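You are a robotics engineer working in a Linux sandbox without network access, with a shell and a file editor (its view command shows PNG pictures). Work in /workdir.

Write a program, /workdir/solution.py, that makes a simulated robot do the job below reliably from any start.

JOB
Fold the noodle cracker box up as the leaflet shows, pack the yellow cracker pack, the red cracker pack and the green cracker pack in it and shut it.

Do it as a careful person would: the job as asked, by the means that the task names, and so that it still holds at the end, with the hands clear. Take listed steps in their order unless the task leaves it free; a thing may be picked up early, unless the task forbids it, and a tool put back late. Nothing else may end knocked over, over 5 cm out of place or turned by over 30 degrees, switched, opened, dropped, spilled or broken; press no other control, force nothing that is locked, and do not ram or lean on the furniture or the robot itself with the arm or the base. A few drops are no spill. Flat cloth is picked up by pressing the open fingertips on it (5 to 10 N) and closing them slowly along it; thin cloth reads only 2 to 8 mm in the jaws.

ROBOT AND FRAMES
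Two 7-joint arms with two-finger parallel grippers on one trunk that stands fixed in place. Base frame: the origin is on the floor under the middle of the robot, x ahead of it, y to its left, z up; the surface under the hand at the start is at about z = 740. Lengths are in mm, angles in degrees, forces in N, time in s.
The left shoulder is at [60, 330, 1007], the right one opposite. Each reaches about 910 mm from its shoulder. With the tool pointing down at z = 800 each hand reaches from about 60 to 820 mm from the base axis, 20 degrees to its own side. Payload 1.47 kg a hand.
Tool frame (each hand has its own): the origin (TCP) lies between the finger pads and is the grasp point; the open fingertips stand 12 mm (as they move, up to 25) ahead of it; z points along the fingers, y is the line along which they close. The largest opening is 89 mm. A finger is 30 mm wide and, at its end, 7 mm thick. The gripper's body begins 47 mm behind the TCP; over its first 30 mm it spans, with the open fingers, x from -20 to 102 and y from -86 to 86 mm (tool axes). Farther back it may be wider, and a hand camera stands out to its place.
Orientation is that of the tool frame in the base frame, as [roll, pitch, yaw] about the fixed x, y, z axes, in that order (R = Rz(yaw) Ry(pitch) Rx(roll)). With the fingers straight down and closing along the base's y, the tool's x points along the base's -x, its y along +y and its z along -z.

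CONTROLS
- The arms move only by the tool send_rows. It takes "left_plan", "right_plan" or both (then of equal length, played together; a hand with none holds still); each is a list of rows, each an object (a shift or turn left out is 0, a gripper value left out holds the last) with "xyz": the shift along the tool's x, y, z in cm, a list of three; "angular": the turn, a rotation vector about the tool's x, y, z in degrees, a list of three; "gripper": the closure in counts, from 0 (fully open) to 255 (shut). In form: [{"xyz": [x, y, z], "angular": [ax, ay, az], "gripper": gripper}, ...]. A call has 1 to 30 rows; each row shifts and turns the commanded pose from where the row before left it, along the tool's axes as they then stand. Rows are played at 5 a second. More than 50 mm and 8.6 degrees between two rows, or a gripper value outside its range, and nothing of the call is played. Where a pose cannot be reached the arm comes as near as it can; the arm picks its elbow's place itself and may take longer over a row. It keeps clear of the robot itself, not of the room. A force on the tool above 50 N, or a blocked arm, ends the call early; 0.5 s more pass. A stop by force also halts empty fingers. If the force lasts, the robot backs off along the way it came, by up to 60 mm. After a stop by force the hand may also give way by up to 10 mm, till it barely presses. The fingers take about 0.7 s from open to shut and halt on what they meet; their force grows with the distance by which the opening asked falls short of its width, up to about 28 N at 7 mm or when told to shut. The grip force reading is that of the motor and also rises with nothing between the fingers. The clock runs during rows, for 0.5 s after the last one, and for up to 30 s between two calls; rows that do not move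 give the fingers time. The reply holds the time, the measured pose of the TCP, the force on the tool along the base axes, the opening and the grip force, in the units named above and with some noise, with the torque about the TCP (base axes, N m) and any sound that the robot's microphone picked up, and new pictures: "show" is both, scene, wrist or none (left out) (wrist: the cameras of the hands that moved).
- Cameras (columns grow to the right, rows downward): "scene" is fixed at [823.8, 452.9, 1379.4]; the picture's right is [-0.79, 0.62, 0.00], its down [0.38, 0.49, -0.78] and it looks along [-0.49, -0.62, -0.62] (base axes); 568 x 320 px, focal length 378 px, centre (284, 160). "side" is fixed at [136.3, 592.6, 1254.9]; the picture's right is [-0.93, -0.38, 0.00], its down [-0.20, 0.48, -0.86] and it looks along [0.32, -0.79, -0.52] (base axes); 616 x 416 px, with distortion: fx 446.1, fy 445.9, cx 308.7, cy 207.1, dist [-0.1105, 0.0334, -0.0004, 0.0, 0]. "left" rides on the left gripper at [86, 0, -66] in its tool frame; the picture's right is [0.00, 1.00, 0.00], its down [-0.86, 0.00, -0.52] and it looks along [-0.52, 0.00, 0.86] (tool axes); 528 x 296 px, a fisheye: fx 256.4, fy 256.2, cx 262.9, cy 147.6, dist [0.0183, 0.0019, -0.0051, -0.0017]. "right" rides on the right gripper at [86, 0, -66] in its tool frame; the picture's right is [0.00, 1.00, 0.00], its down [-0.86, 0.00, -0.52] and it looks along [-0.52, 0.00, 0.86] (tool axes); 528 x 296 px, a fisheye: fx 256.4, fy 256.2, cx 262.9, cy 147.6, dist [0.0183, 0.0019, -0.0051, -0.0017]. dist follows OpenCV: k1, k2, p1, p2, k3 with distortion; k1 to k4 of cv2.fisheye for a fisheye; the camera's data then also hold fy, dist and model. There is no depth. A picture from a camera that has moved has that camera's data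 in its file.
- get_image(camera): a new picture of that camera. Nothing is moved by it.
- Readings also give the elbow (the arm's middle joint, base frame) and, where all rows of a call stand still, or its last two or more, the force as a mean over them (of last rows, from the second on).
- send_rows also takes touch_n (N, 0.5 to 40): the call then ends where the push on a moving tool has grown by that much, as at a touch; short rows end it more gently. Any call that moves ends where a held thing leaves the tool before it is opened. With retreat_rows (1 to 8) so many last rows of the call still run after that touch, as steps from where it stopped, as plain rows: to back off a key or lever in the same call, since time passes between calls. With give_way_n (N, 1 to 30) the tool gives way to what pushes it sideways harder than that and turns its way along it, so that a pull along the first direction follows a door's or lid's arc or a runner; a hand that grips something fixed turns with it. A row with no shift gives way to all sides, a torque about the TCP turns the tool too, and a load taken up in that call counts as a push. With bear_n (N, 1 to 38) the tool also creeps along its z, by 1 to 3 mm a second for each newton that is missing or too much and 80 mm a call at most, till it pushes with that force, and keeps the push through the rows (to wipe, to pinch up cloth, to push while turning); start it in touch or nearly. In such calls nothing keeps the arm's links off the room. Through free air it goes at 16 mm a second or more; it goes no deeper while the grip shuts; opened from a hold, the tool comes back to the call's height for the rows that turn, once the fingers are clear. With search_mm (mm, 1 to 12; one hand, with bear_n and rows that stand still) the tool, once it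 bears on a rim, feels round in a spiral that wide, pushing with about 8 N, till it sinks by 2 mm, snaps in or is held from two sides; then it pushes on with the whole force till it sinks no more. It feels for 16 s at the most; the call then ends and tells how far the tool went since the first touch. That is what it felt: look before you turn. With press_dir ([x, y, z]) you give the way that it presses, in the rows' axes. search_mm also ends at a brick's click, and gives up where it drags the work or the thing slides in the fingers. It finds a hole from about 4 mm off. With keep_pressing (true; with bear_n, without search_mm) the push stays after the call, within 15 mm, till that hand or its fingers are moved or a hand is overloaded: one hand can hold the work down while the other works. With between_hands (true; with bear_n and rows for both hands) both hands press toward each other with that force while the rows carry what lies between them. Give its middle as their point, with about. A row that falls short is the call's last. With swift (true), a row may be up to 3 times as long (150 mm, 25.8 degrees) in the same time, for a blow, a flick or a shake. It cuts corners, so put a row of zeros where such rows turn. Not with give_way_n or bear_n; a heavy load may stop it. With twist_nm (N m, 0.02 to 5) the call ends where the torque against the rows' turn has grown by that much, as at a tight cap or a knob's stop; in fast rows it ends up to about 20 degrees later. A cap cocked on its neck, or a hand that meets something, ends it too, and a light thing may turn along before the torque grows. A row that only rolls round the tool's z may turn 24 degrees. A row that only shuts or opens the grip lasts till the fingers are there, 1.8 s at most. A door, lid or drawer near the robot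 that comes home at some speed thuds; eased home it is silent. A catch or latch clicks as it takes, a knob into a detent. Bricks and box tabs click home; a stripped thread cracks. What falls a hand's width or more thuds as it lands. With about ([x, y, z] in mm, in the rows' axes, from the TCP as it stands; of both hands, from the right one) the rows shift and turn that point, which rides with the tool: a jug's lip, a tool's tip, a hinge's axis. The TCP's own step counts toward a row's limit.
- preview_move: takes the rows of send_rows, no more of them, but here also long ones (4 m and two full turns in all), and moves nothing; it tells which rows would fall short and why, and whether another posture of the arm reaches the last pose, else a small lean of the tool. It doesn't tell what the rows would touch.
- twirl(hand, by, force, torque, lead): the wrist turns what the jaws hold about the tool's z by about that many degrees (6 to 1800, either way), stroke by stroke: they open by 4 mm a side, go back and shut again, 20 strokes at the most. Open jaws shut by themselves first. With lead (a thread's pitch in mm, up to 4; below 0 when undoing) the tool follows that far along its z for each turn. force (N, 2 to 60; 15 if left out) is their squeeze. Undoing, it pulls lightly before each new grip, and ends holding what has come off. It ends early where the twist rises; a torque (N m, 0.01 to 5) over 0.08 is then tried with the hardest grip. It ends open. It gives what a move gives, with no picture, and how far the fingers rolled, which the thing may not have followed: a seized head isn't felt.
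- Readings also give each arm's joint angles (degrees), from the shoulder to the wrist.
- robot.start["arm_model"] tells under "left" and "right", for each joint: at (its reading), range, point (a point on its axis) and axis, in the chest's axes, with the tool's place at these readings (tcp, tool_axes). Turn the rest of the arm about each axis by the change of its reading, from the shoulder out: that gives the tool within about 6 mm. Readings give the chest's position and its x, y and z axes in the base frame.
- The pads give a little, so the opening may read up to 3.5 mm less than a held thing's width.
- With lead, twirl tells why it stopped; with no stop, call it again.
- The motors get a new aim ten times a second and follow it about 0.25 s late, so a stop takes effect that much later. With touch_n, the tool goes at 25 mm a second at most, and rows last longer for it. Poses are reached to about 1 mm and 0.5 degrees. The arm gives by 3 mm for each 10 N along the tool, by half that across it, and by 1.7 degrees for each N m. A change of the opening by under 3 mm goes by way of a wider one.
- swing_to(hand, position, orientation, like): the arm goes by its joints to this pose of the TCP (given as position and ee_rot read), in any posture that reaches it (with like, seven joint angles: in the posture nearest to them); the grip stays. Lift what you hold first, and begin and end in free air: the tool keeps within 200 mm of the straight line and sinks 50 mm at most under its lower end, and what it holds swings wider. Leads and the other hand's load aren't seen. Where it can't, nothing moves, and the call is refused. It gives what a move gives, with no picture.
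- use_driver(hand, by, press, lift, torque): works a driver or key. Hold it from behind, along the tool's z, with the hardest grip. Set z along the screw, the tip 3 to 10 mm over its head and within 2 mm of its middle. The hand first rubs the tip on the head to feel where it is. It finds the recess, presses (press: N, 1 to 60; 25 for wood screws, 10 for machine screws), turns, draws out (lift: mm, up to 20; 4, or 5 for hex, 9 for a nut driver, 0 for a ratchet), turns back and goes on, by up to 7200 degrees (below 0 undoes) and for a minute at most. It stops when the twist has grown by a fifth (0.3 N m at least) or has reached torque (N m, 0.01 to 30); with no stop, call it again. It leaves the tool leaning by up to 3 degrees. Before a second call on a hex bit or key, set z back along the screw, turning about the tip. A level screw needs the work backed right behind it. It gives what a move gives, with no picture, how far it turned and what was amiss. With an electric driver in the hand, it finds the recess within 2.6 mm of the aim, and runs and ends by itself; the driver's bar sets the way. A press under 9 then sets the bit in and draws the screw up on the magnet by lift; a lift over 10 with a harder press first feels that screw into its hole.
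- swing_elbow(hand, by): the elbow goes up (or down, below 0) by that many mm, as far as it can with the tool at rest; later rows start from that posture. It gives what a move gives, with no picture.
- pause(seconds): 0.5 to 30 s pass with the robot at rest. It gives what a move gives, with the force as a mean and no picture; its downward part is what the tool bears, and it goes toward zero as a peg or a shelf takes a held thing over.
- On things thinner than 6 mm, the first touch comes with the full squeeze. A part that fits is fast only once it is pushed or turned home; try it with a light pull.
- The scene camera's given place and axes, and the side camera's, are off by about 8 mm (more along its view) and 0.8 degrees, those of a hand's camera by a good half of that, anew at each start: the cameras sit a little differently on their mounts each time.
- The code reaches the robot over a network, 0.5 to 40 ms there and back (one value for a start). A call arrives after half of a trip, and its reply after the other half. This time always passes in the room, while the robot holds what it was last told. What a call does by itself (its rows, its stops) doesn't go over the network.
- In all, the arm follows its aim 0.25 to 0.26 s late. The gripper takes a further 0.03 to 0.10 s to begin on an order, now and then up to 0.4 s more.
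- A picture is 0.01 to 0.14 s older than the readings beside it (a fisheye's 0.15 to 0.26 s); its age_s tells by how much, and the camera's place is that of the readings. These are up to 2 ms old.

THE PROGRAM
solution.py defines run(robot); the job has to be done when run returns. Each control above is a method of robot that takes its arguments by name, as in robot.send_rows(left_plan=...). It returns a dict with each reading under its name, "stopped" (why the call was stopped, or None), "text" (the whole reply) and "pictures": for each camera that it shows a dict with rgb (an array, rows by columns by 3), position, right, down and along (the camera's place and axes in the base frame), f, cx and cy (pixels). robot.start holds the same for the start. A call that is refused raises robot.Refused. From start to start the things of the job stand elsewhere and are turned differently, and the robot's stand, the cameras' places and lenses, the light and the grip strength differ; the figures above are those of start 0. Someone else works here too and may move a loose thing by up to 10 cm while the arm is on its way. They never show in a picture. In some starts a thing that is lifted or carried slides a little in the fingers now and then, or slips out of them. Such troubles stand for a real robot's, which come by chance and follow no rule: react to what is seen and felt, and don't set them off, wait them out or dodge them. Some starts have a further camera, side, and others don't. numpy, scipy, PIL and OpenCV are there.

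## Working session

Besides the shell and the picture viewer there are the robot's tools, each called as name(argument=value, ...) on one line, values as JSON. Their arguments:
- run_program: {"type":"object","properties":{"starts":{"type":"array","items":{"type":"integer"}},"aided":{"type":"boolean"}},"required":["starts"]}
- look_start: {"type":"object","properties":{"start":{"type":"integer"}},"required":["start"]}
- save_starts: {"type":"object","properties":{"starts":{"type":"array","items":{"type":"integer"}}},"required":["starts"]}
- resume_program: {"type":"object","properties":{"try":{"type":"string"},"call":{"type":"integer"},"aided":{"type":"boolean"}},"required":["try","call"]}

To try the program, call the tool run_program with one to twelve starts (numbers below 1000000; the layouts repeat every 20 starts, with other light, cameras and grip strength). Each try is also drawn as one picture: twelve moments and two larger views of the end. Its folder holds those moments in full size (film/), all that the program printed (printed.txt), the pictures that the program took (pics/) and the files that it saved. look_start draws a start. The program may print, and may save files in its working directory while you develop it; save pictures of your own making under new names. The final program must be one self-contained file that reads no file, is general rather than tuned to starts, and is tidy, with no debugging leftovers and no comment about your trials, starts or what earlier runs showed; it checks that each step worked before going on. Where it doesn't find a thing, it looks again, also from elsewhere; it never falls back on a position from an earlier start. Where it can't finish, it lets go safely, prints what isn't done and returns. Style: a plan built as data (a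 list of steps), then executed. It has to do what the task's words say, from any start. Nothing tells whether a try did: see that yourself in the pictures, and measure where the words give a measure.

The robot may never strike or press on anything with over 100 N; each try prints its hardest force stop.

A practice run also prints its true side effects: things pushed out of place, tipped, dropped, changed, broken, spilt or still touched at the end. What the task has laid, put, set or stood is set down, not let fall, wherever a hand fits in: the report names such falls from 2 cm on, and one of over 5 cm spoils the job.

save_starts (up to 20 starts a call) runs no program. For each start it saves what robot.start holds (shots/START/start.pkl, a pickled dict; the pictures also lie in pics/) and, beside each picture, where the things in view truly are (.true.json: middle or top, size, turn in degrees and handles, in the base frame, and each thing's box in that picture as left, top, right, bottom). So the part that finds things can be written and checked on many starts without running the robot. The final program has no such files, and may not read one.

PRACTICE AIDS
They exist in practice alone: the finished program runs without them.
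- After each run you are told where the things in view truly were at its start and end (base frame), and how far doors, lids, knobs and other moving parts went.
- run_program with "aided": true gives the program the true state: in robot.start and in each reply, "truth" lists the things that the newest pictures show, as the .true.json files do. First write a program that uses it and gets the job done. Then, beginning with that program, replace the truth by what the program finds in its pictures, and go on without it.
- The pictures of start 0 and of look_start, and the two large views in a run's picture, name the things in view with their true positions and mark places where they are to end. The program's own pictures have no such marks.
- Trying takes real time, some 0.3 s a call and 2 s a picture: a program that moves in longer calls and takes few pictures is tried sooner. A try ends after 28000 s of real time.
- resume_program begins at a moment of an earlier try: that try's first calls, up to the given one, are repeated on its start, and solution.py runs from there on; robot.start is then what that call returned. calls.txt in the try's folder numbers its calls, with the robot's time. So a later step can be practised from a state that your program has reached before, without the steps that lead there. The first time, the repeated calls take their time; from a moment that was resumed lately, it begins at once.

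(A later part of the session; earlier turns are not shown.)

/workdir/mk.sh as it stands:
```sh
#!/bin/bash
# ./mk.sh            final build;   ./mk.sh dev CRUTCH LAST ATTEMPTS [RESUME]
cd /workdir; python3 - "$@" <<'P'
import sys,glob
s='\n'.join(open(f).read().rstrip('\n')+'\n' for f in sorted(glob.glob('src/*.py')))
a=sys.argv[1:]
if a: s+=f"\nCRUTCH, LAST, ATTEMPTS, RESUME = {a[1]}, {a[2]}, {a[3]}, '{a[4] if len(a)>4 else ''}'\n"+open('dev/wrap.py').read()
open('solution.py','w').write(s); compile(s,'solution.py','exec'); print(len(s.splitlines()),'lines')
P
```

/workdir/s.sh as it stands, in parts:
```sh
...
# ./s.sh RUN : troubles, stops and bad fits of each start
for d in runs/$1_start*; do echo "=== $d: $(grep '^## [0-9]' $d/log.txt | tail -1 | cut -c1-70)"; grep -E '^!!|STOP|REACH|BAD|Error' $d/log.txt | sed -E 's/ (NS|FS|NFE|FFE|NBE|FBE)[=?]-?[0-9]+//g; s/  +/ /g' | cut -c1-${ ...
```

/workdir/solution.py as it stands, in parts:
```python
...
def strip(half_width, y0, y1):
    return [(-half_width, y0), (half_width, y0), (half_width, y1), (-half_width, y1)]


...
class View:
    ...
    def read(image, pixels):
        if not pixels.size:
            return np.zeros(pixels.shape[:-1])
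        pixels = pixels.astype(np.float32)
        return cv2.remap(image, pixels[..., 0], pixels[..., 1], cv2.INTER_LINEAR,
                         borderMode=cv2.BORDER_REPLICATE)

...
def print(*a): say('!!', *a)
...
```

run_program(starts=[231,200,201,202,208,209,213,215,216,218], aided=true)

```text
start 231: the program ran to its end; ended at 1214 s after 847 calls; force stops 0; side effects: none; picture: runs/076_start231/film.png
truly, at the start (base frame, mm): noodle cracker box middle [437.0, -174.0, 741.0], turned 170.0 degrees; yellow cracker pack middle [398.0, 75.0, 750.0], turned -178.0 degrees; noodle cracker box inside top [436.0, -176.0, 743.0], turned 170.0 degrees; red cracker pack middle [385.0, 222.0, 750.0], turned 165.0 degrees; green cracker pack middle [568.0, 142.0, 750.0], turned 18.0 degrees; box leaflet middle [770.0, -293.0, 873.0], turned -105.0 degrees; noodle cracker box left back ear middle [541.0, -304.0, 741.0], turned to 0.0 degrees (shut 90.0, open 0.0); noodle cracker box left side middle [561.0, -196.0, 741.0], turned to 0.0 degrees (shut 90.0, open 0.0); bamboo slat middle [405.0, 292.0, 756.0], turned 0.0 degrees; dowel cap middle [550.0, 330.0, 749.0], turned 90.0 degrees; noodle cracker box left lid wing middle [513.0, -410.0, 741.0], turned to 0.0 degrees (shut 90.0, open 0.0); bamboo slat middle [405.0, 346.0, 756.0], turned 0.0 degrees; noodle cracker box back wall middle [418.0, -283.0, 741.0], turned to -0.0 degrees (shut 90.0, open 0.0); dowel cap middle [605.0, 330.0, 749.0], turned 90.0 degrees; dowel cap middle [550.0, 385.0, 749.0], turned 90.0 degrees; noodle cracker box left front ear middle [580.0, -85.0, 741.0], turned to -0.0 degrees (shut 90.0, open 0.0)
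truly, at the end (base frame, mm): noodle cracker box middle [375.0, 79.0, 741.0], turned -174.0 degrees; yellow cracker pack middle [320.0, 72.0, 753.0], turned -83.0 degrees; noodle cracker box inside top [376.0, 77.0, 743.0], turned -174.0 degrees; red cracker pack middle [429.0, 84.0, 753.0], turned 95.0 degrees; green cracker pack middle [375.0, 81.0, 753.0], turned 96.0 degrees; noodle cracker box wall top middle [367.0, 162.0, 790.0], turned to 89.6 degrees (shut 90.0, open 0.0); noodle cracker box right lid wing middle [278.0, 68.0, 770.0], turned to 88.0 degrees (shut 90.0, open 0.0); noodle cracker box lid middle [376.0, 74.0, 789.0], turned to 90.3 degrees (shut 90.0, open 0.0); noodle cracker box right side middle [275.0, 69.0, 766.0], turned to 90.8 degrees (shut 90.0, open 0.0); noodle cracker box right front ear middle [296.0, 155.0, 765.0], turned to 89.6 degrees (shut 90.0, open 0.0); noodle cracker box front wall middle [367.0, 166.0, 766.0], turned to 89.4 degrees (shut 90.0, open 0.0); noodle cracker box lid flap middle [368.0, 152.0, 769.0], turned to 99.1 degrees (shut 90.0, open 0.0); noodle cracker box inner wall middle [367.0, 158.0, 766.0], turned to 89.5 degrees (shut 90.0, open 0.0); noodle cracker box right back ear middle [310.0, -11.0, 765.0], turned to 89.7 degrees (shut 90.0, open 0.0); noodle cracker box left front ear middle [439.0, 169.0, 765.0], turned to 89.6 degrees (shut 90.0, open 0.0); noodle cracker box back wall middle [384.0, -7.0, 766.0], turned to 90.2 degrees (shut 90.0, open 0.0)
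truly, parts that move: noodle cracker box left back ear turns from 90 (shut) to 0 (open) degrees: 0 at the start, -61.5 to 166.6 on the way, 89.7 at the end; noodle cracker box left side turns from 90 (shut) to 0 (open) degrees: 0 at the start, 0 to 155.8 on the way, 90.4 at the end; noodle cracker box left lid wing turns from 90 (shut) to 0 (open) degrees: 0 at the start, -0.8 to 105 on the way, 87.9 at the end; noodle cracker box back wall turns from 90 (shut) to 0 (open) degrees: -0 at the start, -1 to 90.5 on the way, 90.2 at the end; noodle cracker box left front ear turns from 90 (shut) to 0 (open) degrees: -0 at the start, -61.5 to 169 on the way, 89.6 at the end; noodle cracker box lid turns from 90 (shut) to 0 (open) degrees: 0 at the start, -0.4 to 90.3 on the way, 90.3 at the end; noodle cracker box front wall turns from 90 (shut) to 0 (open) degrees: -0 at the start, -0.1 to 90.7 on the way, 89.4 at the end; noodle cracker box wall top turns from 90 (shut) to 0 (open) degrees: -0 at the start, -0.5 to 91.2 on the way, 89.6 at the end

start 200: the program ran to its end; ended at 1401 s after 976 calls; force stops 0; side effects: none; picture: runs/076_start200/film.png
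truly, at the start (base frame, mm): noodle cracker box middle [450.0, -268.0, 741.0], turned 148.0 degrees; yellow cracker pack middle [365.0, 56.0, 750.0], turned -15.0 degrees; noodle cracker box inside top [449.0, -269.0, 743.0], turned 148.0 degrees; red cracker pack middle [417.0, 181.0, 750.0], turned 22.0 degrees; green cracker pack middle [625.0, 97.0, 750.0], turned -157.0 degrees; noodle cracker box front wall middle [508.0, -174.0, 741.0], turned to -0.0 degrees (shut 90.0, open 0.0); noodle cracker box left side middle [556.0, -334.0, 741.0], turned to 0.0 degrees (shut 90.0, open 0.0); noodle cracker box left front ear middle [616.0, -239.0, 741.0], turned to -0.0 degrees (shut 90.0, open 0.0); noodle cracker box wall top middle [523.0, -150.0, 741.0], turned to -0.0 degrees (shut 90.0, open 0.0); noodle cracker box inner wall middle [537.0, -128.0, 741.0], turned to -0.0 degrees (shut 90.0, open 0.0); noodle cracker box back wall middle [391.0, -362.0, 741.0], turned to -0.0 degrees (shut 90.0, open 0.0); noodle cracker box left back ear middle [498.0, -428.0, 741.0], turned to 0.0 degrees (shut 90.0, open 0.0); noodle cracker box right side middle [343.0, -201.0, 741.0], turned to 0.0 degrees (shut 90.0, open 0.0); box leaflet middle [799.0, -230.0, 873.0], turned -91.0 degrees; noodle cracker box right front ear middle [403.0, -106.0, 741.0], turned to -0.0 degrees (shut 90.0, open 0.0); noodle cracker box right back ear middle [285.0, -295.0, 741.0], turned to 0.0 degrees (shut 90.0, open 0.0)
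truly, at the end (base frame, mm): noodle cracker box middle [374.0, 80.0, 741.0], turned -173.0 degrees; yellow cracker pack middle [318.0, 71.0, 753.0], turned -82.0 degrees; noodle cracker box inside top [374.0, 78.0, 743.0], turned -173.0 degrees; red cracker pack middle [428.0, 85.0, 753.0], turned 96.0 degrees; green cracker pack middle [373.0, 81.0, 753.0], turned -83.0 degrees; noodle cracker box wall top middle [364.0, 163.0, 790.0], turned to 89.6 degrees (shut 90.0, open 0.0); noodle cracker box right lid wing middle [277.0, 67.0, 770.0], turned to 87.9 degrees (shut 90.0, open 0.0); noodle cracker box lid middle [374.0, 75.0, 789.0], turned to 90.1 degrees (shut 90.0, open 0.0); noodle cracker box right side middle [273.0, 68.0, 766.0], turned to 90.6 degrees (shut 90.0, open 0.0); noodle cracker box right front ear middle [293.0, 154.0, 765.0], turned to 89.6 degrees (shut 90.0, open 0.0); noodle cracker box lid flap middle [366.0, 152.0, 769.0], turned to 100.8 degrees (shut 90.0, open 0.0); noodle cracker box front wall middle [364.0, 166.0, 766.0], turned to 89.4 degrees (shut 90.0, open 0.0); noodle cracker box inner wall middle [365.0, 159.0, 766.0], turned to 89.5 degrees (shut 90.0, open 0.0); noodle cracker box right back ear middle [310.0, -12.0, 765.0], turned to 89.8 degrees (shut 90.0, open 0.0); noodle cracker box left front ear middle [436.0, 171.0, 766.0], turned to 89.6 degrees (shut 90.0, open 0.0); noodle cracker box back wall middle [384.0, -6.0, 766.0], turned to 90.3 degrees (shut 90.0, open 0.0)
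truly, parts that move: noodle cracker box front wall turns from 90 (shut) to 0 (open) degrees: -0 at the start, -0.1 to 90.7 on the way, 89.4 at the end; noodle cracker box left side turns from 90 (shut) to 0 (open) degrees: 0 at the start, 0 to 157.8 on the way, 89.9 at the end; noodle cracker box left front ear turns from 90 (shut) to 0 (open) degrees: -0 at the start, -68 to 164.9 on the way, 89.6 at the end; noodle cracker box wall top turns from 90 (shut) to 0 (open) degrees: -0 at the start, -0.5 to 91.2 on the way, 89.6 at the end; noodle cracker box inner wall turns from 90 (shut) to 0 (open) degrees: -0 at the start, -0 to 140.8 on the way, 89.5 at the end; noodle cracker box back wall turns from 90 (shut) to 0 (open) degrees: -0 at the start, -1.4 to 90.5 on the way, 90.3 at the end; noodle cracker box left back ear turns from 90 (shut) to 0 (open) degrees: 0 at the start, -68 to 165.1 on the way, 92 at the end; noodle cracker box right side turns from 90 (shut) to 0 (open) degrees: 0 at the start, 0 to 158.2 on the way, 90.6 at the end

start 201: the program ran to its end; ended at 1471 s after 1049 calls; force stops 0; side effects: none; picture: runs/076_start201/film.png
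truly, at the start (base frame, mm): noodle cracker box middle [388.0, -211.0, 741.0], turned -177.0 degrees; yellow cracker pack middle [407.0, 53.0, 750.0], turned 23.0 degrees; noodle cracker box inside top [388.0, -213.0, 743.0], turned -177.0 degrees; red cracker pack middle [385.0, 191.0, 750.0], turned -15.0 degrees; green cracker pack middle [566.0, 61.0, 750.0], turned -132.0 degrees; bamboo slat middle [405.0, 292.0, 756.0], turned 0.0 degrees; noodle cracker box left side middle [513.0, -205.0, 741.0], turned to 0.0 degrees (shut 90.0, open 0.0); noodle cracker box front wall middle [382.0, -101.0, 741.0], turned to -0.0 degrees (shut 90.0, open 0.0); noodle cracker box wall top middle [380.0, -73.0, 741.0], turned to -0.0 degrees (shut 90.0, open 0.0); noodle cracker box left front ear middle [507.0, -93.0, 741.0], turned to -0.0 degrees (shut 90.0, open 0.0); bamboo slat middle [405.0, 346.0, 756.0], turned 0.0 degrees; noodle cracker box back wall middle [393.0, -322.0, 741.0], turned to -0.0 degrees (shut 90.0, open 0.0); noodle cracker box inner wall middle [379.0, -47.0, 741.0], turned to -0.0 degrees (shut 90.0, open 0.0); noodle cracker box left back ear middle [519.0, -315.0, 741.0], turned to 0.0 degrees (shut 90.0, open 0.0); noodle cracker box right side middle [262.0, -218.0, 741.0], turned to 0.0 degrees (shut 90.0, open 0.0); dowel cap middle [550.0, 330.0, 749.0], turned 90.0 degrees
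truly, at the end (base frame, mm): noodle cracker box middle [370.0, 79.0, 741.0], turned -174.0 degrees; yellow cracker pack middle [317.0, 72.0, 753.0], turned 101.0 degrees; noodle cracker box inside top [371.0, 78.0, 743.0], turned -174.0 degrees; red cracker pack middle [428.0, 84.0, 753.0], turned -84.0 degrees; green cracker pack middle [372.0, 77.0, 753.0], turned -82.0 degrees; noodle cracker box right lid wing middle [274.0, 68.0, 770.0], turned to 88.0 degrees (shut 90.0, open 0.0); noodle cracker box wall top middle [362.0, 163.0, 790.0], turned to 89.6 degrees (shut 90.0, open 0.0); noodle cracker box lid middle [371.0, 75.0, 789.0], turned to 90.1 degrees (shut 90.0, open 0.0); noodle cracker box right side middle [270.0, 69.0, 766.0], turned to 90.7 degrees (shut 90.0, open 0.0); noodle cracker box right front ear middle [290.0, 155.0, 765.0], turned to 89.6 degrees (shut 90.0, open 0.0); noodle cracker box lid flap middle [363.0, 153.0, 769.0], turned to 98.4 degrees (shut 90.0, open 0.0); noodle cracker box right back ear middle [305.0, -11.0, 765.0], turned to 89.8 degrees (shut 90.0, open 0.0); noodle cracker box front wall middle [362.0, 166.0, 766.0], turned to 89.4 degrees (shut 90.0, open 0.0); noodle cracker box inner wall middle [362.0, 159.0, 766.0], turned to 89.6 degrees (shut 90.0, open 0.0); noodle cracker box left front ear middle [433.0, 170.0, 765.0], turned to 89.6 degrees (shut 90.0, open 0.0); noodle cracker box back wall middle [379.0, -7.0, 766.0], turned to 90.3 degrees (shut 90.0, open 0.0)
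truly, parts that move: noodle cracker box left side turns from 90 (shut) to 0 (open) degrees: 0 at the start, -0.1 to 157.8 on the way, 90.9 at the end; noodle cracker box front wall turns from 90 (shut) to 0 (open) degrees: -0 at the start, -0.1 to 90.7 on the way, 89.4 at the end; noodle cracker box wall top turns from 90 (shut) to 0 (open) degrees: -0 at the start, -0.3 to 91.1 on the way, 89.6 at the end; noodle cracker box left front ear turns from 90 (shut) to 0 (open) degrees: -0 at the start, -68.4 to 166.9 on the way, 89.6 at the end; noodle cracker box back wall turns from 90 (shut) to 0 (open) degrees: -0 at the start, -1.7 to 90.5 on the way, 90.3 at the end; noodle cracker box inner wall turns from 90 (shut) to 0 (open) degrees: -0 at the start, -0 to 139.6 on the way, 89.6 at the end; noodle cracker box left back ear turns from 90 (shut) to 0 (open) degrees: 0 at the start, -68.4 to 165.8 on the way, 89.8 at the end; noodle cracker box right side turns from 90 (shut) to 0 (open) degrees: 0 at the start, 0 to 159.8 on the way, 90.7 at the end

start 202: the program ran to its end; ended at 1276 s after 899 calls; force stops 0; side effects: none; picture: runs/076_start202/film.png
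truly, at the start (base frame, mm): noodle cracker box middle [431.0, -72.0, 741.0], turned -174.0 degrees; yellow cracker pack middle [332.0, 180.0, 750.0], turned -6.0 degrees; noodle cracker box inside top [431.0, -73.0, 743.0], turned -174.0 degrees; red cracker pack middle [356.0, 298.0, 750.0], turned -158.0 degrees; green cracker pack middle [537.0, 257.0, 750.0], turned 62.0 degrees; bamboo slat middle [405.0, 392.0, 756.0], turned 0.0 degrees; dowel cap middle [550.0, 430.0, 749.0], turned 90.0 degrees; bamboo slat middle [405.0, 446.0, 756.0], turned 0.0 degrees; noodle cracker box right side middle [306.0, -85.0, 741.0], turned to 0.0 degrees (shut 90.0, open 0.0); dowel cap middle [605.0, 430.0, 749.0], turned 90.0 degrees; noodle cracker box inner wall middle [413.0, 92.0, 741.0], turned to -0.0 degrees (shut 90.0, open 0.0); noodle cracker box back wall middle [443.0, -182.0, 741.0], turned to -0.0 degrees (shut 90.0, open 0.0); noodle cracker box right back ear middle [318.0, -195.0, 741.0], turned to 0.0 degrees (shut 90.0, open 0.0); dowel cap middle [550.0, 485.0, 749.0], turned 90.0 degrees; bamboo slat middle [405.0, 500.0, 756.0], turned 0.0 degrees; noodle cracker box wall top middle [416.0, 66.0, 741.0], turned to -0.0 degrees (shut 90.0, open 0.0)
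truly, at the end (base frame, mm): noodle cracker box middle [373.0, 77.0, 741.0], turned -174.0 degrees; yellow cracker pack middle [314.0, 69.0, 753.0], turned 99.0 degrees; noodle cracker box inside top [373.0, 76.0, 743.0], turned -174.0 degrees; red cracker pack middle [428.0, 82.0, 753.0], turned -88.0 degrees; green cracker pack middle [373.0, 77.0, 753.0], turned 95.0 degrees; noodle cracker box wall top middle [364.0, 160.0, 790.0], turned to 90.3 degrees (shut 90.0, open 0.0); noodle cracker box right lid wing middle [276.0, 65.0, 770.0], turned to 87.9 degrees (shut 90.0, open 0.0); noodle cracker box lid middle [373.0, 73.0, 789.0], turned to 90.2 degrees (shut 90.0, open 0.0); noodle cracker box right side middle [272.0, 67.0, 766.0], turned to 90.3 degrees (shut 90.0, open 0.0); noodle cracker box right front ear middle [292.0, 153.0, 765.0], turned to 89.6 degrees (shut 90.0, open 0.0); noodle cracker box lid flap middle [365.0, 151.0, 769.0], turned to 98.3 degrees (shut 90.0, open 0.0); noodle cracker box front wall middle [364.0, 164.0, 766.0], turned to 89.4 degrees (shut 90.0, open 0.0); noodle cracker box inner wall middle [364.0, 157.0, 766.0], turned to 88.9 degrees (shut 90.0, open 0.0); noodle cracker box right back ear middle [308.0, -13.0, 765.0], turned to 89.8 degrees (shut 90.0, open 0.0); noodle cracker box left front ear middle [436.0, 168.0, 765.0], turned to 89.6 degrees (shut 90.0, open 0.0); noodle cracker box back wall middle [382.0, -9.0, 766.0], turned to 90.3 degrees (shut 90.0, open 0.0)
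truly, parts that move: noodle cracker box right side turns from 90 (shut) to 0 (open) degrees: 0 at the start, 0 to 156.5 on the way, 90.3 at the end; noodle cracker box inner wall turns from 90 (shut) to 0 (open) degrees: -0 at the start, -0 to 141.2 on the way, 88.9 at the end; noodle cracker box back wall turns from 90 (shut) to 0 (open) degrees: -0 at the start, -1 to 90.5 on the way, 90.3 at the end; noodle cracker box right back ear turns from 90 (shut) to 0 (open) degrees: 0 at the start, -64.6 to 165.8 on the way, 89.8 at the end; noodle cracker box wall top turns from 90 (shut) to 0 (open) degrees: -0 at the start, -0.3 to 91.7 on the way, 90.3 at the end; noodle cracker box front wall turns from 90 (shut) to 0 (open) degrees: -0 at the start, -0.1 to 90.7 on the way, 89.4 at the end; noodle cracker box right front ear turns from 90 (shut) to 0 (open) degrees: -0 at the start, -64.7 to 165.1 on the way, 89.6 at the end; noodle cracker box left side turns from 90 (shut) to 0 (open) degrees: 0 at the start, -0.1 to 158.3 on the way, 90.4 at the end

start 208: the program ran to its end; ended at 1319 s after 897 calls; force stops 0; side effects: none; picture: runs/076_start208/film.png
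truly, at the start (base frame, mm): noodle cracker box middle [500.0, -138.0, 741.0], turned -176.0 degrees; yellow cracker pack middle [308.0, 95.0, 750.0], turned -164.0 degrees; noodle cracker box inside top [500.0, -140.0, 743.0], turned -176.0 degrees; red cracker pack middle [255.0, 237.0, 750.0], turned -78.0 degrees; green cracker pack middle [452.0, 246.0, 750.0], turned -174.0 degrees; bamboo slat middle [355.0, 342.0, 756.0], turned 0.0 degrees; dowel cap middle [500.0, 380.0, 749.0], turned 90.0 degrees; noodle cracker box front wall middle [491.0, -28.0, 741.0], turned to -0.0 degrees (shut 90.0, open 0.0); noodle cracker box wall top middle [489.0, -1.0, 741.0], turned to -0.0 degrees (shut 90.0, open 0.0); dowel cap middle [555.0, 380.0, 749.0], turned 90.0 degrees; noodle cracker box right side middle [374.0, -148.0, 741.0], turned to 0.0 degrees (shut 90.0, open 0.0); noodle cracker box right front ear middle [366.0, -36.0, 741.0], turned to -0.0 degrees (shut 90.0, open 0.0); bamboo slat middle [355.0, 396.0, 756.0], turned 0.0 degrees; noodle cracker box inner wall middle [487.0, 26.0, 741.0], turned to -0.0 degrees (shut 90.0, open 0.0); dowel cap middle [500.0, 435.0, 749.0], turned 90.0 degrees; dowel cap middle [555.0, 435.0, 749.0], turned 90.0 degrees
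truly, at the end (base frame, mm): noodle cracker box middle [376.0, 80.0, 741.0], turned -175.0 degrees; yellow cracker pack middle [321.0, 73.0, 753.0], turned -83.0 degrees; noodle cracker box inside top [376.0, 78.0, 743.0], turned -175.0 degrees; red cracker pack middle [432.0, 83.0, 753.0], turned -88.0 degrees; green cracker pack middle [376.0, 79.0, 753.0], turned -85.0 degrees; noodle cracker box wall top middle [369.0, 163.0, 790.0], turned to 89.5 degrees (shut 90.0, open 0.0); noodle cracker box right lid wing middle [279.0, 70.0, 770.0], turned to 87.9 degrees (shut 90.0, open 0.0); noodle cracker box lid middle [376.0, 75.0, 789.0], turned to 90.2 degrees (shut 90.0, open 0.0); noodle cracker box right side middle [275.0, 71.0, 766.0], turned to 90.2 degrees (shut 90.0, open 0.0); noodle cracker box right front ear middle [297.0, 157.0, 765.0], turned to 89.6 degrees (shut 90.0, open 0.0); noodle cracker box lid flap middle [370.0, 153.0, 769.0], turned to 99.0 degrees (shut 90.0, open 0.0); noodle cracker box front wall middle [369.0, 166.0, 766.0], turned to 89.4 degrees (shut 90.0, open 0.0); noodle cracker box inner wall middle [369.0, 159.0, 766.0], turned to 89.6 degrees (shut 90.0, open 0.0); noodle cracker box right back ear middle [309.0, -10.0, 765.0], turned to 89.8 degrees (shut 90.0, open 0.0); noodle cracker box left front ear middle [441.0, 169.0, 765.0], turned to 89.6 degrees (shut 90.0, open 0.0); noodle cracker box back wall middle [383.0, -7.0, 766.0], turned to 90.3 degrees (shut 90.0, open 0.0)
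truly, parts that move: noodle cracker box front wall turns from 90 (shut) to 0 (open) degrees: -0 at the start, -0.1 to 90.7 on the way, 89.4 at the end; noodle cracker box wall top turns from 90 (shut) to 0 (open) degrees: -0 at the start, -0.5 to 91.2 on the way, 89.5 at the end; noodle cracker box right side turns from 90 (shut) to 0 (open) degrees: 0 at the start, 0 to 157.1 on the way, 90.2 at the end; noodle cracker box right front ear turns from 90 (shut) to 0 (open) degrees: -0 at the start, -66.5 to 165.4 on the way, 89.6 at the end; noodle cracker box inner wall turns from 90 (shut) to 0 (open) degrees: -0 at the start, -0 to 140.8 on the way, 89.6 at the end; noodle cracker box back wall turns from 90 (shut) to 0 (open) degrees: -0 at the start, -1.2 to 90.5 on the way, 90.3 at the end; noodle cracker box left side turns from 90 (shut) to 0 (open) degrees: 0 at the start, 0 to 157.7 on the way, 90.2 at the end; noodle cracker box left front ear turns from 90 (shut) to 0 (open) degrees: -0 at the start, -68.2 to 165.9 on the way, 89.6 at the end

start 209: the program ran to its end; ended at 1220 s after 864 calls; force stops 0; side effects: none; picture: runs/076_start209/film.png
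truly, at the start (base frame, mm): noodle cracker box middle [413.0, -185.0, 741.0], turned 158.0 degrees; yellow cracker pack middle [324.0, 42.0, 750.0], turned 26.0 degrees; noodle cracker box inside top [412.0, -186.0, 743.0], turned 158.0 degrees; red cracker pack middle [296.0, 214.0, 750.0], turned -11.0 degrees; green cracker pack middle [498.0, 177.0, 750.0], turned 52.0 degrees; dowel cap middle [500.0, 330.0, 749.0], turned 90.0 degrees; dowel cap middle [555.0, 330.0, 749.0], turned 90.0 degrees; dowel cap middle [500.0, 385.0, 749.0], turned 90.0 degrees; dowel cap middle [555.0, 385.0, 749.0], turned 90.0 degrees; bamboo slat middle [355.0, 292.0, 756.0], turned 0.0 degrees; noodle cracker box front wall middle [455.0, -82.0, 741.0], turned to -0.0 degrees (shut 90.0, open 0.0); noodle cracker box wall top middle [465.0, -57.0, 741.0], turned to -0.0 degrees (shut 90.0, open 0.0); bamboo slat middle [355.0, 346.0, 756.0], turned 0.0 degrees; noodle cracker box left side middle [529.0, -232.0, 741.0], turned to 0.0 degrees (shut 90.0, open 0.0); noodle cracker box inner wall middle [475.0, -32.0, 741.0], turned to -0.0 degrees (shut 90.0, open 0.0); noodle cracker box right side middle [296.0, -137.0, 741.0], turned to 0.0 degrees (shut 90.0, open 0.0)
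truly, at the end (base frame, mm): noodle cracker box middle [374.0, 81.0, 741.0], turned -173.0 degrees; yellow cracker pack middle [319.0, 73.0, 753.0], turned 95.0 degrees; noodle cracker box inside top [374.0, 79.0, 743.0], turned -173.0 degrees; red cracker pack middle [429.0, 86.0, 753.0], turned -84.0 degrees; green cracker pack middle [374.0, 79.0, 753.0], turned 97.0 degrees; noodle cracker box wall top middle [364.0, 164.0, 790.0], turned to 90.1 degrees (shut 90.0, open 0.0); noodle cracker box right lid wing middle [277.0, 67.0, 770.0], turned to 87.9 degrees (shut 90.0, open 0.0); noodle cracker box lid middle [375.0, 76.0, 789.0], turned to 90.2 degrees (shut 90.0, open 0.0); noodle cracker box right side middle [273.0, 68.0, 766.0], turned to 90.4 degrees (shut 90.0, open 0.0); noodle cracker box right front ear middle [292.0, 155.0, 765.0], turned to 89.6 degrees (shut 90.0, open 0.0); noodle cracker box lid flap middle [365.0, 154.0, 769.0], turned to 98.6 degrees (shut 90.0, open 0.0); noodle cracker box front wall middle [363.0, 167.0, 766.0], turned to 89.4 degrees (shut 90.0, open 0.0); noodle cracker box inner wall middle [364.0, 160.0, 766.0], turned to 89.1 degrees (shut 90.0, open 0.0); noodle cracker box right back ear middle [311.0, -11.0, 765.0], turned to 89.8 degrees (shut 90.0, open 0.0); noodle cracker box left front ear middle [435.0, 173.0, 766.0], turned to 89.6 degrees (shut 90.0, open 0.0); bamboo slat middle [355.0, 292.0, 756.0], turned 0.0 degrees
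truly, parts that move: noodle cracker box front wall turns from 90 (shut) to 0 (open) degrees: -0 at the start, -0.1 to 90.6 on the way, 89.4 at the end; noodle cracker box wall top turns from 90 (shut) to 0 (open) degrees: -0 at the start, -0.4 to 91.5 on the way, 90.1 at the end; noodle cracker box left side turns from 90 (shut) to 0 (open) degrees: 0 at the start, 0 to 152.6 on the way, 89.9 at the end; noodle cracker box inner wall turns from 90 (shut) to 0 (open) degrees: -0 at the start, -0 to 137.8 on the way, 89.1 at the end; noodle cracker box right side turns from 90 (shut) to 0 (open) degrees: 0 at the start, 0 to 158.1 on the way, 90.4 at the end; noodle cracker box back wall turns from 90 (shut) to 0 (open) degrees: -0 at the start, -1.1 to 90.5 on the way, 90.3 at the end; noodle cracker box left front ear turns from 90 (shut) to 0 (open) degrees: -0 at the start, -50.3 to 167.1 on the way, 89.6 at the end; noodle cracker box right front ear turns from 90 (shut) to 0 (open) degrees: -0 at the start, -69.6 to 166.1 on the way, 89.6 at the end

start 213: the program ran to its end; ended at 1149 s after 811 calls; force stops 0; side effects: none; picture: runs/076_start213/film.png
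truly, at the start (base frame, mm): noodle cracker box middle [404.0, -216.0, 741.0], turned -158.0 degrees; yellow cracker pack middle [351.0, 81.0, 750.0], turned 90.0 degrees; noodle cracker box inside top [404.0, -217.0, 743.0], turned -158.0 degrees; red cracker pack middle [474.0, 85.0, 750.0], turned -102.0 degrees; green cracker pack middle [282.0, 88.0, 750.0], turned -91.0 degrees; noodle cracker box back wall middle [446.0, -318.0, 741.0], turned to -0.0 degrees (shut 90.0, open 0.0); noodle cracker box left back ear middle [562.0, -270.0, 741.0], turned to 0.0 degrees (shut 90.0, open 0.0); noodle cracker box lid middle [486.0, -416.0, 741.0], turned to 0.0 degrees (shut 90.0, open 0.0); noodle cracker box left lid wing middle [594.0, -374.0, 741.0], turned to 0.0 degrees (shut 90.0, open 0.0); noodle cracker box left side middle [520.0, -168.0, 741.0], turned to 0.0 degrees (shut 90.0, open 0.0); noodle cracker box right back ear middle [330.0, -366.0, 741.0], turned to 0.0 degrees (shut 90.0, open 0.0); bamboo slat middle [405.0, 192.0, 756.0], turned 0.0 degrees; noodle cracker box right lid wing middle [381.0, -463.0, 741.0], turned to 0.0 degrees (shut 90.0, open 0.0); box leaflet middle [761.0, -373.0, 873.0], turned -78.0 degrees; noodle cracker box inner wall middle [341.0, -63.0, 741.0], turned to -0.0 degrees (shut 90.0, open 0.0); noodle cracker box lid flap middle [525.0, -509.0, 741.0], turned to 0.0 degrees (shut 90.0, open 0.0)
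truly, at the end (base frame, mm): noodle cracker box middle [370.0, 80.0, 741.0], turned -174.0 degrees; yellow cracker pack middle [317.0, 71.0, 753.0], turned 96.0 degrees; noodle cracker box inside top [370.0, 78.0, 743.0], turned -174.0 degrees; red cracker pack middle [427.0, 84.0, 753.0], turned -84.0 degrees; green cracker pack middle [372.0, 77.0, 753.0], turned -84.0 degrees; noodle cracker box wall top middle [362.0, 163.0, 790.0], turned to 89.5 degrees (shut 90.0, open 0.0); noodle cracker box right lid wing middle [273.0, 68.0, 770.0], turned to 87.9 degrees (shut 90.0, open 0.0); noodle cracker box lid middle [371.0, 75.0, 789.0], turned to 90.1 degrees (shut 90.0, open 0.0); noodle cracker box right side middle [269.0, 70.0, 766.0], turned to 90.6 degrees (shut 90.0, open 0.0); noodle cracker box right front ear middle [290.0, 155.0, 765.0], turned to 89.6 degrees (shut 90.0, open 0.0); noodle cracker box lid flap middle [363.0, 152.0, 769.0], turned to 100.6 degrees (shut 90.0, open 0.0); noodle cracker box front wall middle [362.0, 166.0, 766.0], turned to 89.4 degrees (shut 90.0, open 0.0); noodle cracker box inner wall middle [362.0, 159.0, 766.0], turned to 89.6 degrees (shut 90.0, open 0.0); noodle cracker box right back ear middle [304.0, -11.0, 765.0], turned to 89.8 degrees (shut 90.0, open 0.0); bamboo slat middle [405.0, 192.0, 756.0], turned 0.0 degrees; noodle cracker box left front ear middle [434.0, 170.0, 765.0], turned to 89.6 degrees (shut 90.0, open 0.0)
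truly, parts that move: noodle cracker box back wall turns from 90 (shut) to 0 (open) degrees: -0 at the start, -1.2 to 90.5 on the way, 90.4 at the end; noodle cracker box left back ear turns from 90 (shut) to 0 (open) degrees: 0 at the start, -69 to 165.2 on the way, 89.8 at the end; noodle cracker box lid turns from 90 (shut) to 0 (open) degrees: 0 at the start, -0.4 to 90.1 on the way, 90.1 at the end; noodle cracker box left lid wing turns from 90 (shut) to 0 (open) degrees: 0 at the start, 0 to 104.2 on the way, 87.9 at the end; noodle cracker box left side turns from 90 (shut) to 0 (open) degrees: 0 at the start, 0 to 158 on the way, 90.5 at the end; noodle cracker box right back ear turns from 90 (shut) to 0 (open) degrees: 0 at the start, -64.3 to 167.6 on the way, 89.8 at the end; noodle cracker box right lid wing turns from 90 (shut) to 0 (open) degrees: 0 at the start, 0 to 103.6 on the way, 87.9 at the end; noodle cracker box inner wall turns from 90 (shut) to 0 (open) degrees: -0 at the start, -0 to 141.7 on the way, 89.6 at the end

start 215: the program ran to its end; ended at 1331 s after 932 calls; force stops 0; side effects: none; picture: runs/076_start215/film.png
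truly, at the start (base frame, mm): noodle cracker box middle [499.0, -191.0, 741.0], turned 173.0 degrees; yellow cracker pack middle [431.0, 118.0, 750.0], turned 27.0 degrees; noodle cracker box inside top [498.0, -192.0, 743.0], turned 173.0 degrees; red cracker pack middle [444.0, 223.0, 750.0], turned 10.0 degrees; green cracker pack middle [588.0, 81.0, 750.0], turned -61.0 degrees; noodle cracker box right side middle [374.0, -176.0, 741.0], turned to 0.0 degrees (shut 90.0, open 0.0); noodle cracker box right back ear middle [361.0, -286.0, 741.0], turned to 0.0 degrees (shut 90.0, open 0.0); bamboo slat middle [405.0, 292.0, 756.0], turned 0.0 degrees; noodle cracker box back wall middle [486.0, -301.0, 741.0], turned to -0.0 degrees (shut 90.0, open 0.0); noodle cracker box right front ear middle [387.0, -65.0, 741.0], turned to -0.0 degrees (shut 90.0, open 0.0); bamboo slat middle [405.0, 346.0, 756.0], turned 0.0 degrees; noodle cracker box front wall middle [511.0, -81.0, 741.0], turned to -0.0 degrees (shut 90.0, open 0.0); noodle cracker box right lid wing middle [358.0, -395.0, 741.0], turned to 0.0 degrees (shut 90.0, open 0.0); noodle cracker box wall top middle [515.0, -53.0, 741.0], turned to -0.0 degrees (shut 90.0, open 0.0); dowel cap middle [550.0, 330.0, 749.0], turned 90.0 degrees; noodle cracker box lid middle [474.0, -406.0, 741.0], turned to 0.0 degrees (shut 90.0, open 0.0)
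truly, at the end (base frame, mm): noodle cracker box middle [374.0, 80.0, 741.0], turned -173.0 degrees; yellow cracker pack middle [319.0, 71.0, 753.0], turned 98.0 degrees; noodle cracker box inside top [375.0, 78.0, 743.0], turned -173.0 degrees; red cracker pack middle [431.0, 87.0, 753.0], turned 98.0 degrees; green cracker pack middle [375.0, 79.0, 753.0], turned -83.0 degrees; noodle cracker box wall top middle [364.0, 163.0, 790.0], turned to 89.9 degrees (shut 90.0, open 0.0); noodle cracker box right lid wing middle [278.0, 65.0, 770.0], turned to 87.9 degrees (shut 90.0, open 0.0); noodle cracker box lid middle [375.0, 75.0, 789.0], turned to 90.0 degrees (shut 90.0, open 0.0); noodle cracker box right side middle [274.0, 67.0, 766.0], turned to 90.6 degrees (shut 90.0, open 0.0); noodle cracker box right front ear middle [292.0, 153.0, 765.0], turned to 89.6 degrees (shut 90.0, open 0.0); noodle cracker box lid flap middle [365.0, 151.0, 769.0], turned to 102.6 degrees (shut 90.0, open 0.0); noodle cracker box front wall middle [363.0, 166.0, 766.0], turned to 89.4 degrees (shut 90.0, open 0.0); noodle cracker box inner wall middle [364.0, 159.0, 766.0], turned to 89.3 degrees (shut 90.0, open 0.0); noodle cracker box right back ear middle [312.0, -12.0, 765.0], turned to 90.0 degrees (shut 90.0, open 0.0); noodle cracker box left front ear middle [435.0, 172.0, 765.0], turned to 89.6 degrees (shut 90.0, open 0.0); noodle cracker box back wall middle [386.0, -6.0, 766.0], turned to 90.4 degrees (shut 90.0, open 0.0)
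truly, parts that move: noodle cracker box right side turns from 90 (shut) to 0 (open) degrees: 0 at the start, 0 to 158.4 on the way, 90.6 at the end; noodle cracker box right back ear turns from 90 (shut) to 0 (open) degrees: 0 at the start, -70.8 to 165.4 on the way, 90 at the end; noodle cracker box back wall turns from 90 (shut) to 0 (open) degrees: -0 at the start, -1.3 to 90.5 on the way, 90.4 at the end; noodle cracker box right front ear turns from 90 (shut) to 0 (open) degrees: -0 at the start, -70.9 to 166.6 on the way, 89.6 at the end; noodle cracker box front wall turns from 90 (shut) to 0 (open) degrees: -0 at the start, -0.1 to 90.7 on the way, 89.4 at the end; noodle cracker box right lid wing turns from 90 (shut) to 0 (open) degrees: 0 at the start, 0 to 105.2 on the way, 87.9 at the end; noodle cracker box wall top turns from 90 (shut) to 0 (open) degrees: -0 at the start, -0.2 to 91.4 on the way, 89.9 at the end; noodle cracker box lid turns from 90 (shut) to 0 (open) degrees: 0 at the start, -0.5 to 90.1 on the way, 90 at the end

start 216: the program ran to its end; ended at 1356 s after 993 calls; force stops 0; side effects: none; picture: runs/076_start216/film.png
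truly, at the start (base frame, mm): noodle cracker box middle [454.0, -158.0, 741.0], turned -159.0 degrees; yellow cracker pack middle [389.0, 67.0, 750.0], turned -162.0 degrees; noodle cracker box inside top [455.0, -160.0, 743.0], turned -159.0 degrees; red cracker pack middle [371.0, 185.0, 750.0], turned 14.0 degrees; green cracker pack middle [663.0, 73.0, 750.0], turned -121.0 degrees; noodle cracker box back wall middle [493.0, -262.0, 741.0], turned to -0.0 degrees (shut 90.0, open 0.0); noodle cracker box left back ear middle [611.0, -217.0, 741.0], turned to 0.0 degrees (shut 90.0, open 0.0); noodle cracker box lid middle [531.0, -361.0, 741.0], turned to 0.0 degrees (shut 90.0, open 0.0); box leaflet middle [764.0, -266.0, 873.0], turned -81.0 degrees; noodle cracker box left lid wing middle [640.0, -323.0, 741.0], turned to 0.0 degrees (shut 90.0, open 0.0); noodle cracker box left side middle [572.0, -114.0, 741.0], turned to 0.0 degrees (shut 90.0, open 0.0); noodle cracker box right back ear middle [376.0, -306.0, 741.0], turned to 0.0 degrees (shut 90.0, open 0.0); noodle cracker box right lid wing middle [424.0, -404.0, 741.0], turned to 0.0 degrees (shut 90.0, open 0.0); noodle cracker box right side middle [337.0, -203.0, 741.0], turned to 0.0 degrees (shut 90.0, open 0.0); noodle cracker box lid flap middle [566.0, -455.0, 741.0], turned to 0.0 degrees (shut 90.0, open 0.0); bamboo slat middle [405.0, 292.0, 756.0], turned 0.0 degrees
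truly, at the end (base frame, mm): noodle cracker box middle [374.0, 75.0, 741.0], turned -174.0 degrees; yellow cracker pack middle [316.0, 67.0, 753.0], turned -84.0 degrees; noodle cracker box inside top [374.0, 73.0, 743.0], turned -174.0 degrees; red cracker pack middle [429.0, 80.0, 753.0], turned 96.0 degrees; green cracker pack middle [374.0, 73.0, 753.0], turned -84.0 degrees; noodle cracker box wall top middle [366.0, 158.0, 790.0], turned to 89.9 degrees (shut 90.0, open 0.0); noodle cracker box right lid wing middle [277.0, 64.0, 770.0], turned to 87.8 degrees (shut 90.0, open 0.0); noodle cracker box lid middle [374.0, 71.0, 789.0], turned to 90.1 degrees (shut 90.0, open 0.0); noodle cracker box right side middle [273.0, 65.0, 766.0], turned to 89.9 degrees (shut 90.0, open 0.0); noodle cracker box right front ear middle [294.0, 151.0, 766.0], turned to 89.6 degrees (shut 90.0, open 0.0); noodle cracker box lid flap middle [367.0, 148.0, 769.0], turned to 99.7 degrees (shut 90.0, open 0.0); noodle cracker box front wall middle [365.0, 162.0, 766.0], turned to 89.4 degrees (shut 90.0, open 0.0); noodle cracker box inner wall middle [366.0, 154.0, 766.0], turned to 89.3 degrees (shut 90.0, open 0.0); noodle cracker box right back ear middle [308.0, -15.0, 766.0], turned to 89.8 degrees (shut 90.0, open 0.0); noodle cracker box left front ear middle [438.0, 165.0, 765.0], turned to 89.6 degrees (shut 90.0, open 0.0); noodle cracker box back wall middle [382.0, -11.0, 766.0], turned to 90.3 degrees (shut 90.0, open 0.0)
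truly, parts that move: noodle cracker box back wall turns from 90 (shut) to 0 (open) degrees: -0 at the start, -1.7 to 90.5 on the way, 90.3 at the end; noodle cracker box left back ear turns from 90 (shut) to 0 (open) degrees: 0 at the start, -66.8 to 165.7 on the way, 89.8 at the end; noodle cracker box lid turns from 90 (shut) to 0 (open) degrees: 0 at the start, -0.6 to 90.1 on the way, 90.1 at the end; noodle cracker box left lid wing turns from 90 (shut) to 0 (open) degrees: 0 at the start, 0 to 108.9 on the way, 87.9 at the end; noodle cracker box left side turns from 90 (shut) to 0 (open) degrees: 0 at the start, -0.1 to 157.4 on the way, 90.4 at the end; noodle cracker box right back ear turns from 90 (shut) to 0 (open) degrees: 0 at the start, -69.7 to 164.7 on the way, 89.8 at the end; noodle cracker box right lid wing turns from 90 (shut) to 0 (open) degrees: 0 at the start, 0 to 109.9 on the way, 87.8 at the end; noodle cracker box right side turns from 90 (shut) to 0 (open) degrees: 0 at the start, 0 to 158.1 on the way, 89.9 at the end

start 218: the program ran to its end; ended at 1350 s after 913 calls; force stops 1, the hardest at 60 N; side effects: none; picture: runs/076_start218/film.png
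truly, at the start (base frame, mm): noodle cracker box middle [442.0, -292.0, 741.0], turned 148.0 degrees; yellow cracker pack middle [344.0, 33.0, 750.0], turned 25.0 degrees; noodle cracker box inside top [441.0, -293.0, 743.0], turned 148.0 degrees; red cracker pack middle [386.0, 220.0, 750.0], turned 4.0 degrees; green cracker pack middle [566.0, -1.0, 750.0], turned -86.0 degrees; bamboo slat middle [405.0, 292.0, 756.0], turned 0.0 degrees; noodle cracker box back wall middle [384.0, -386.0, 741.0], turned to -0.0 degrees (shut 90.0, open 0.0); noodle cracker box right back ear middle [277.0, -319.0, 741.0], turned to 0.0 degrees (shut 90.0, open 0.0); noodle cracker box right side middle [335.0, -225.0, 741.0], turned to 0.0 degrees (shut 90.0, open 0.0); bamboo slat middle [405.0, 346.0, 756.0], turned 0.0 degrees; noodle cracker box right front ear middle [394.0, -130.0, 741.0], turned to -0.0 degrees (shut 90.0, open 0.0); dowel cap middle [550.0, 330.0, 749.0], turned 90.0 degrees; noodle cracker box left back ear middle [491.0, -451.0, 741.0], turned to 0.0 degrees (shut 90.0, open 0.0); noodle cracker box left side middle [549.0, -358.0, 741.0], turned to 0.0 degrees (shut 90.0, open 0.0); noodle cracker box lid middle [328.0, -475.0, 741.0], turned to -0.0 degrees (shut 90.0, open 0.0); noodle cracker box front wall middle [500.0, -197.0, 741.0], turned to -0.0 degrees (shut 90.0, open 0.0)
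truly, at the end (base frame, mm): noodle cracker box middle [373.0, 80.0, 741.0], turned -174.0 degrees; yellow cracker pack middle [317.0, 72.0, 753.0], turned 99.0 degrees; noodle cracker box inside top [373.0, 78.0, 743.0], turned -174.0 degrees; red cracker pack middle [429.0, 83.0, 753.0], turned 91.0 degrees; green cracker pack middle [373.0, 78.0, 753.0], turned -85.0 degrees; noodle cracker box wall top middle [365.0, 163.0, 790.0], turned to 89.4 degrees (shut 90.0, open 0.0); noodle cracker box right lid wing middle [276.0, 69.0, 770.0], turned to 87.9 degrees (shut 90.0, open 0.0); noodle cracker box lid middle [373.0, 75.0, 789.0], turned to 90.1 degrees (shut 90.0, open 0.0); noodle cracker box right side middle [272.0, 70.0, 766.0], turned to 90.6 degrees (shut 90.0, open 0.0); noodle cracker box right front ear middle [293.0, 156.0, 765.0], turned to 89.6 degrees (shut 90.0, open 0.0); noodle cracker box lid flap middle [366.0, 153.0, 769.0], turned to 98.4 degrees (shut 90.0, open 0.0); noodle cracker box front wall middle [364.0, 166.0, 766.0], turned to 89.4 degrees (shut 90.0, open 0.0); noodle cracker box inner wall middle [365.0, 159.0, 766.0], turned to 89.7 degrees (shut 90.0, open 0.0); noodle cracker box right back ear middle [307.0, -10.0, 765.0], turned to 89.8 degrees (shut 90.0, open 0.0); noodle cracker box left front ear middle [436.0, 170.0, 765.0], turned to 89.6 degrees (shut 90.0, open 0.0); noodle cracker box back wall middle [381.0, -6.0, 766.0], turned to 90.3 degrees (shut 90.0, open 0.0)
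truly, parts that move: noodle cracker box back wall turns from 90 (shut) to 0 (open) degrees: -0 at the start, -1.1 to 90.5 on the way, 90.3 at the end; noodle cracker box right back ear turns from 90 (shut) to 0 (open) degrees: 0 at the start, -68.1 to 163.7 on the way, 89.8 at the end; noodle cracker box right side turns from 90 (shut) to 0 (open) degrees: 0 at the start, 0 to 157.6 on the way, 90.6 at the end; noodle cracker box right front ear turns from 90 (shut) to 0 (open) degrees: -0 at the start, -68.2 to 166.6 on the way, 89.6 at the end; noodle cracker box left back ear turns from 90 (shut) to 0 (open) degrees: 0 at the start, -71 to 166.6 on the way, 89.8 at the end; noodle cracker box left side turns from 90 (shut) to 0 (open) degrees: 0 at the start, 0 to 158.5 on the way, 90.5 at the end; noodle cracker box lid turns from 90 (shut) to 0 (open) degrees: -0 at the start, -0.3 to 90.1 on the way, 90.1 at the end; noodle cracker box front wall turns from 90 (shut) to 0 (open) degrees: -0 at the start, -0.1 to 90.7 on the way, 89.4 at the end
```

```bash
cd /workdir; cp -r src src_076; cat runs/076_start*/log.txt | grep -c INJECTED; for r in runs/076_start*; do echo "== $(basename $r): $(grep -c INJECTED $r/log.txt) injected"; grep -E '^!!' $r/log.txt | grep -v INJECTED | cut -c1-140; done; grep -h INJECTED runs/076_start*/log.txt | sed -E 's/!! Could not (.{18}).*INJECTED at ([a-z_]+):.*/\1/' | sort | uniq -c | sort -rn | awk '{$1=$1};1' | tr '\n' ';'; echo; grep -B5 -A1 -E 'STOP.*(force|block)' runs/076_start218/log.txt | sed -E 's/ (NS|FS|NFE|FFE|NBE|FBE)[=?]-?[0-9]+//g; s/  +/ /g' | cut -c1-220
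```

```text
61
== 076_start200: 9 injected
!! The box is packed and shut.
== 076_start201: 7 injected
!! The box is packed and shut.
== 076_start202: 6 injected
!! Could not pack the green pack: the fingers do not fit over the green pack.
!! The box is packed and shut.
== 076_start208: 7 injected
!! Could not pack the green pack: the fingers do not fit over the green pack.
!! The box is packed and shut.
== 076_start209: 5 injected
!! Could not pack the red pack: stopped in row 12 (left hand): the held thing left the tool; the commanded pose is now the measured one.
!! The box is packed and shut.
== 076_start213: 5 injected
!! The box is packed and shut.
== 076_start215: 7 injected
!! The box is packed and shut.
== 076_start216: 4 injected
!! The box is packed and shut.
== 076_start218: 6 injected
!! The box is packed and shut.
== 076_start231: 5 injected
!! Could not pack the yellow pack: the yellow pack is not in the fingers.
!! The box is packed and shut.
7 fold the inner wal;6 crease the near wi;6 crease the far win;4 turn in the far fr;4 raise the back wal;4 crease the inner w;3 move the box to wh;3 fold up the far si;2 turn in the near f;2 shut the lid with;2 raise the front wa;2 pack the yellow pa;2 pack the red pack:;2 make room between;2 fold up the near s;1 turn in the near b;1 turn in the far ba;1 press the front wa;1 pack the green pac;1 !! Could not crease the flap: INJECTED at fold_over:968 < fold_panel:1336 < attempt:1771 < attempt:1908 < attemp.;1 !! Could not crease the flap: INJECTED at find_box:1060 < look:1079 < fold_panel:1344 < attempt:1771 < attempt:1.;1 !! Could not crease the flap: INJECTED at clear_hands:1171 < hold_down:1178 < fold_panel:1327 < attempt:1771 < a.;1 !! Could not crease the flap: INJECTED at catch_edge:899 < stand_up:935 < fold_panel:1335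 < attempt:1771 < attem.;1 !! Could not crease the flap: INJECTED at catch_edge:899 < pry:913 < fold_panel:1331 < attempt:1771 < attempt:19.;1 !! Could not crease the flap: INJECTED at catch_edge:898 < pry:913 < fold_panel:1331 < attempt:1771 < attempt:19.;
585 830 _move:1927 R[ 0.5 -291. 20.6] F[ 1.4 -5.6 -0.8] w71 box[-1.4 -0.9]1 WT=84 NW=49 FWG=52 FL=45
586 833 _move:1927 R[ -1.3 -273.9 30.2] F[ 3.5 -23.8 -9.2] w69 box[-1.4 -0.9]1 WT=84 NW=49 FWG=52 FL=77
587 834 _move:1927 R[ -1. -260.7 26.6] F[ -1.4 -18.2 0.5] w40 box[-1.4 -0.9]-0 WT=84 NW=49 FWG=52 FL=129
588 836 _move:1927 R[ 0.7 -252.7 16.2] F[ -2.8 -19.2 9.9] w41 box[-1.4 -0.9]-0 WT=84 NW=49 FWG=52 FL=156
!! Could not crease the flap: INJECTED at fold_over:968 < fold_panel:1336 < attempt:1771 < attempt:1908 < attemp.
589 837 _move:1927 R[ -6.7 -259.2 55.4] F[-0.2 -0.1 1.4] w41 box[-0.7 13. ]-0 WT=84 NW=49 FWG=52 FL=79 STOP row 3 (left hand): the force on the tool passed its limit a
590 838 _move:1927 L[ 10.7 -188.2 127.1] F[ 1.7 3.8 -3.3] w0 box[-0.7 13. ]-0 WT=84 NW=49 FWG=52 FL=79
```

```bash
cd /workdir && for r in 202 208 231; do echo == $r; grep -B9 -A12 -E '^!!.*(do not fit over the green|is not in the fingers)' runs/076_start$r/log.txt | grep -E '^!!| V[0-9]+ (fit|find)|STOP' | sed -E 's/ (NS|FS|NFE|FFE|NBE|FBE|BW|LID|NW|FWG|FL|WT)[=?]-?[0-9]+//g; s/  +/ /g' | cut -c1-150; done; for r in runs/076_start*; do grep '^## 24' $r/log.txt | sed -E 's/.*WT[=?](-?[0-9]+).*/\1/'; done | tr '\n' ' '; ./mk.sh; python3 - <<'EOF'
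import ast,re
s=open('/workdir/solution.py').read(); t=ast.parse(s)
print(len(s.splitlines()), max(map(len,s.splitlines())), 'open(' in s, 'truth' in s)
print([l.strip() for l in s.splitlines() if re.search(r'\bprint\(|^import|^from', l)])
EOF
```

```text
== 202
 V82 fit green at[ 1.1 -2.5 0. ] err[ 1. -1.1 -3. ]0.6 tilt0 share 1.00
 V82 fit green at[ 1.1 -3.9 3. ] err[-0.4 -1. 0. ]0.7 tilt0 share 1.00
 V83 fit green at[-0. -4.5 3. ] err[-1. 0.1 0. ]0.3 tilt0 share 0.99
 V83 fit green at[-0. -4.5 3. ] err[-1. 0.1 0. ]0.3 tilt0 share 0.99
770 1056 _move:1927 L[ 0.2 -4.6 22.1] F[-0.2 0.5 1.8] w62 box[-0.8 -1.4]0 STOP row 2 (left hand): the force on the tool changed by as much
!! Could not pack the green pack: the fingers do not fit over the green pack.
 V86 fit green at[ 1.7 -3. 3. ] err[ 0. -1. 0.]0.7 tilt0 share 1.00
== 208
 V78 fit green at[ 83.5 300. 0. ] err[0.8 0.1 0. ]-0.2 tilt0 share 1.00
 V78 fit green at[ 83.5 300.1 0. ] err[0.8 0.1 0. ]-0.2 tilt0 share 1.00
 V79 fit green at[ 83.9 300.4 0. ] err[ 0.4 -0.3 0. ]-0.2 tilt0 share 0.98
 V79 fit green at[ 83.9 300.4 0. ] err[ 0.4 -0.3 0. ]-0.2 tilt0 share 0.98
744 1049 _move:1927 L[ 84.4 299.4 20. ] F[0. 0.4 1.1] w62 box[ 0.7 -0.3]-1 STOP row 2 (left hand): the force on the tool changed by as much
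!! Could not pack the green pack: the fingers do not fit over the green pack.
 V82 fit green at[ 84.9 305.9 0. ] err[-74.6 -0.4 0. ]-0.4 tilt0 share 0.32
 V82 fit green at[ 10.1 306.5 0. ] err[ 0.2 -0.3 0. ]0.5 tilt0 share 0.97
== 231
 V62 fit yellow at[ 13.7 155.2 0. ] err[-0.2 0. 0. ]-0.8 tilt0 share 0.99
 V62 fit yellow at[ 13.7 155.2 0. ] err[-0.2 -0. 0. ]-0.8 tilt0 share 0.99
!! Could not pack the yellow pack: the yellow pack is not in the fingers.
79 80 81 80 81 78 79 80 80 79 1789 lines
1789 110 False False
['import re', 'from collections import namedtuple', 'from contextlib import suppress', 'import cv2', 'import numpy as np', 'from scipy.spatial.transform import Rotation', "print(f'Could not {goal}: {trouble}.')", "print(f'Could not raise the hands: {trouble}.')", "print('Not done: ' + '; '.join(step[0] for step in steps) + '.')", "print('The box is packed and shut.')"]
```

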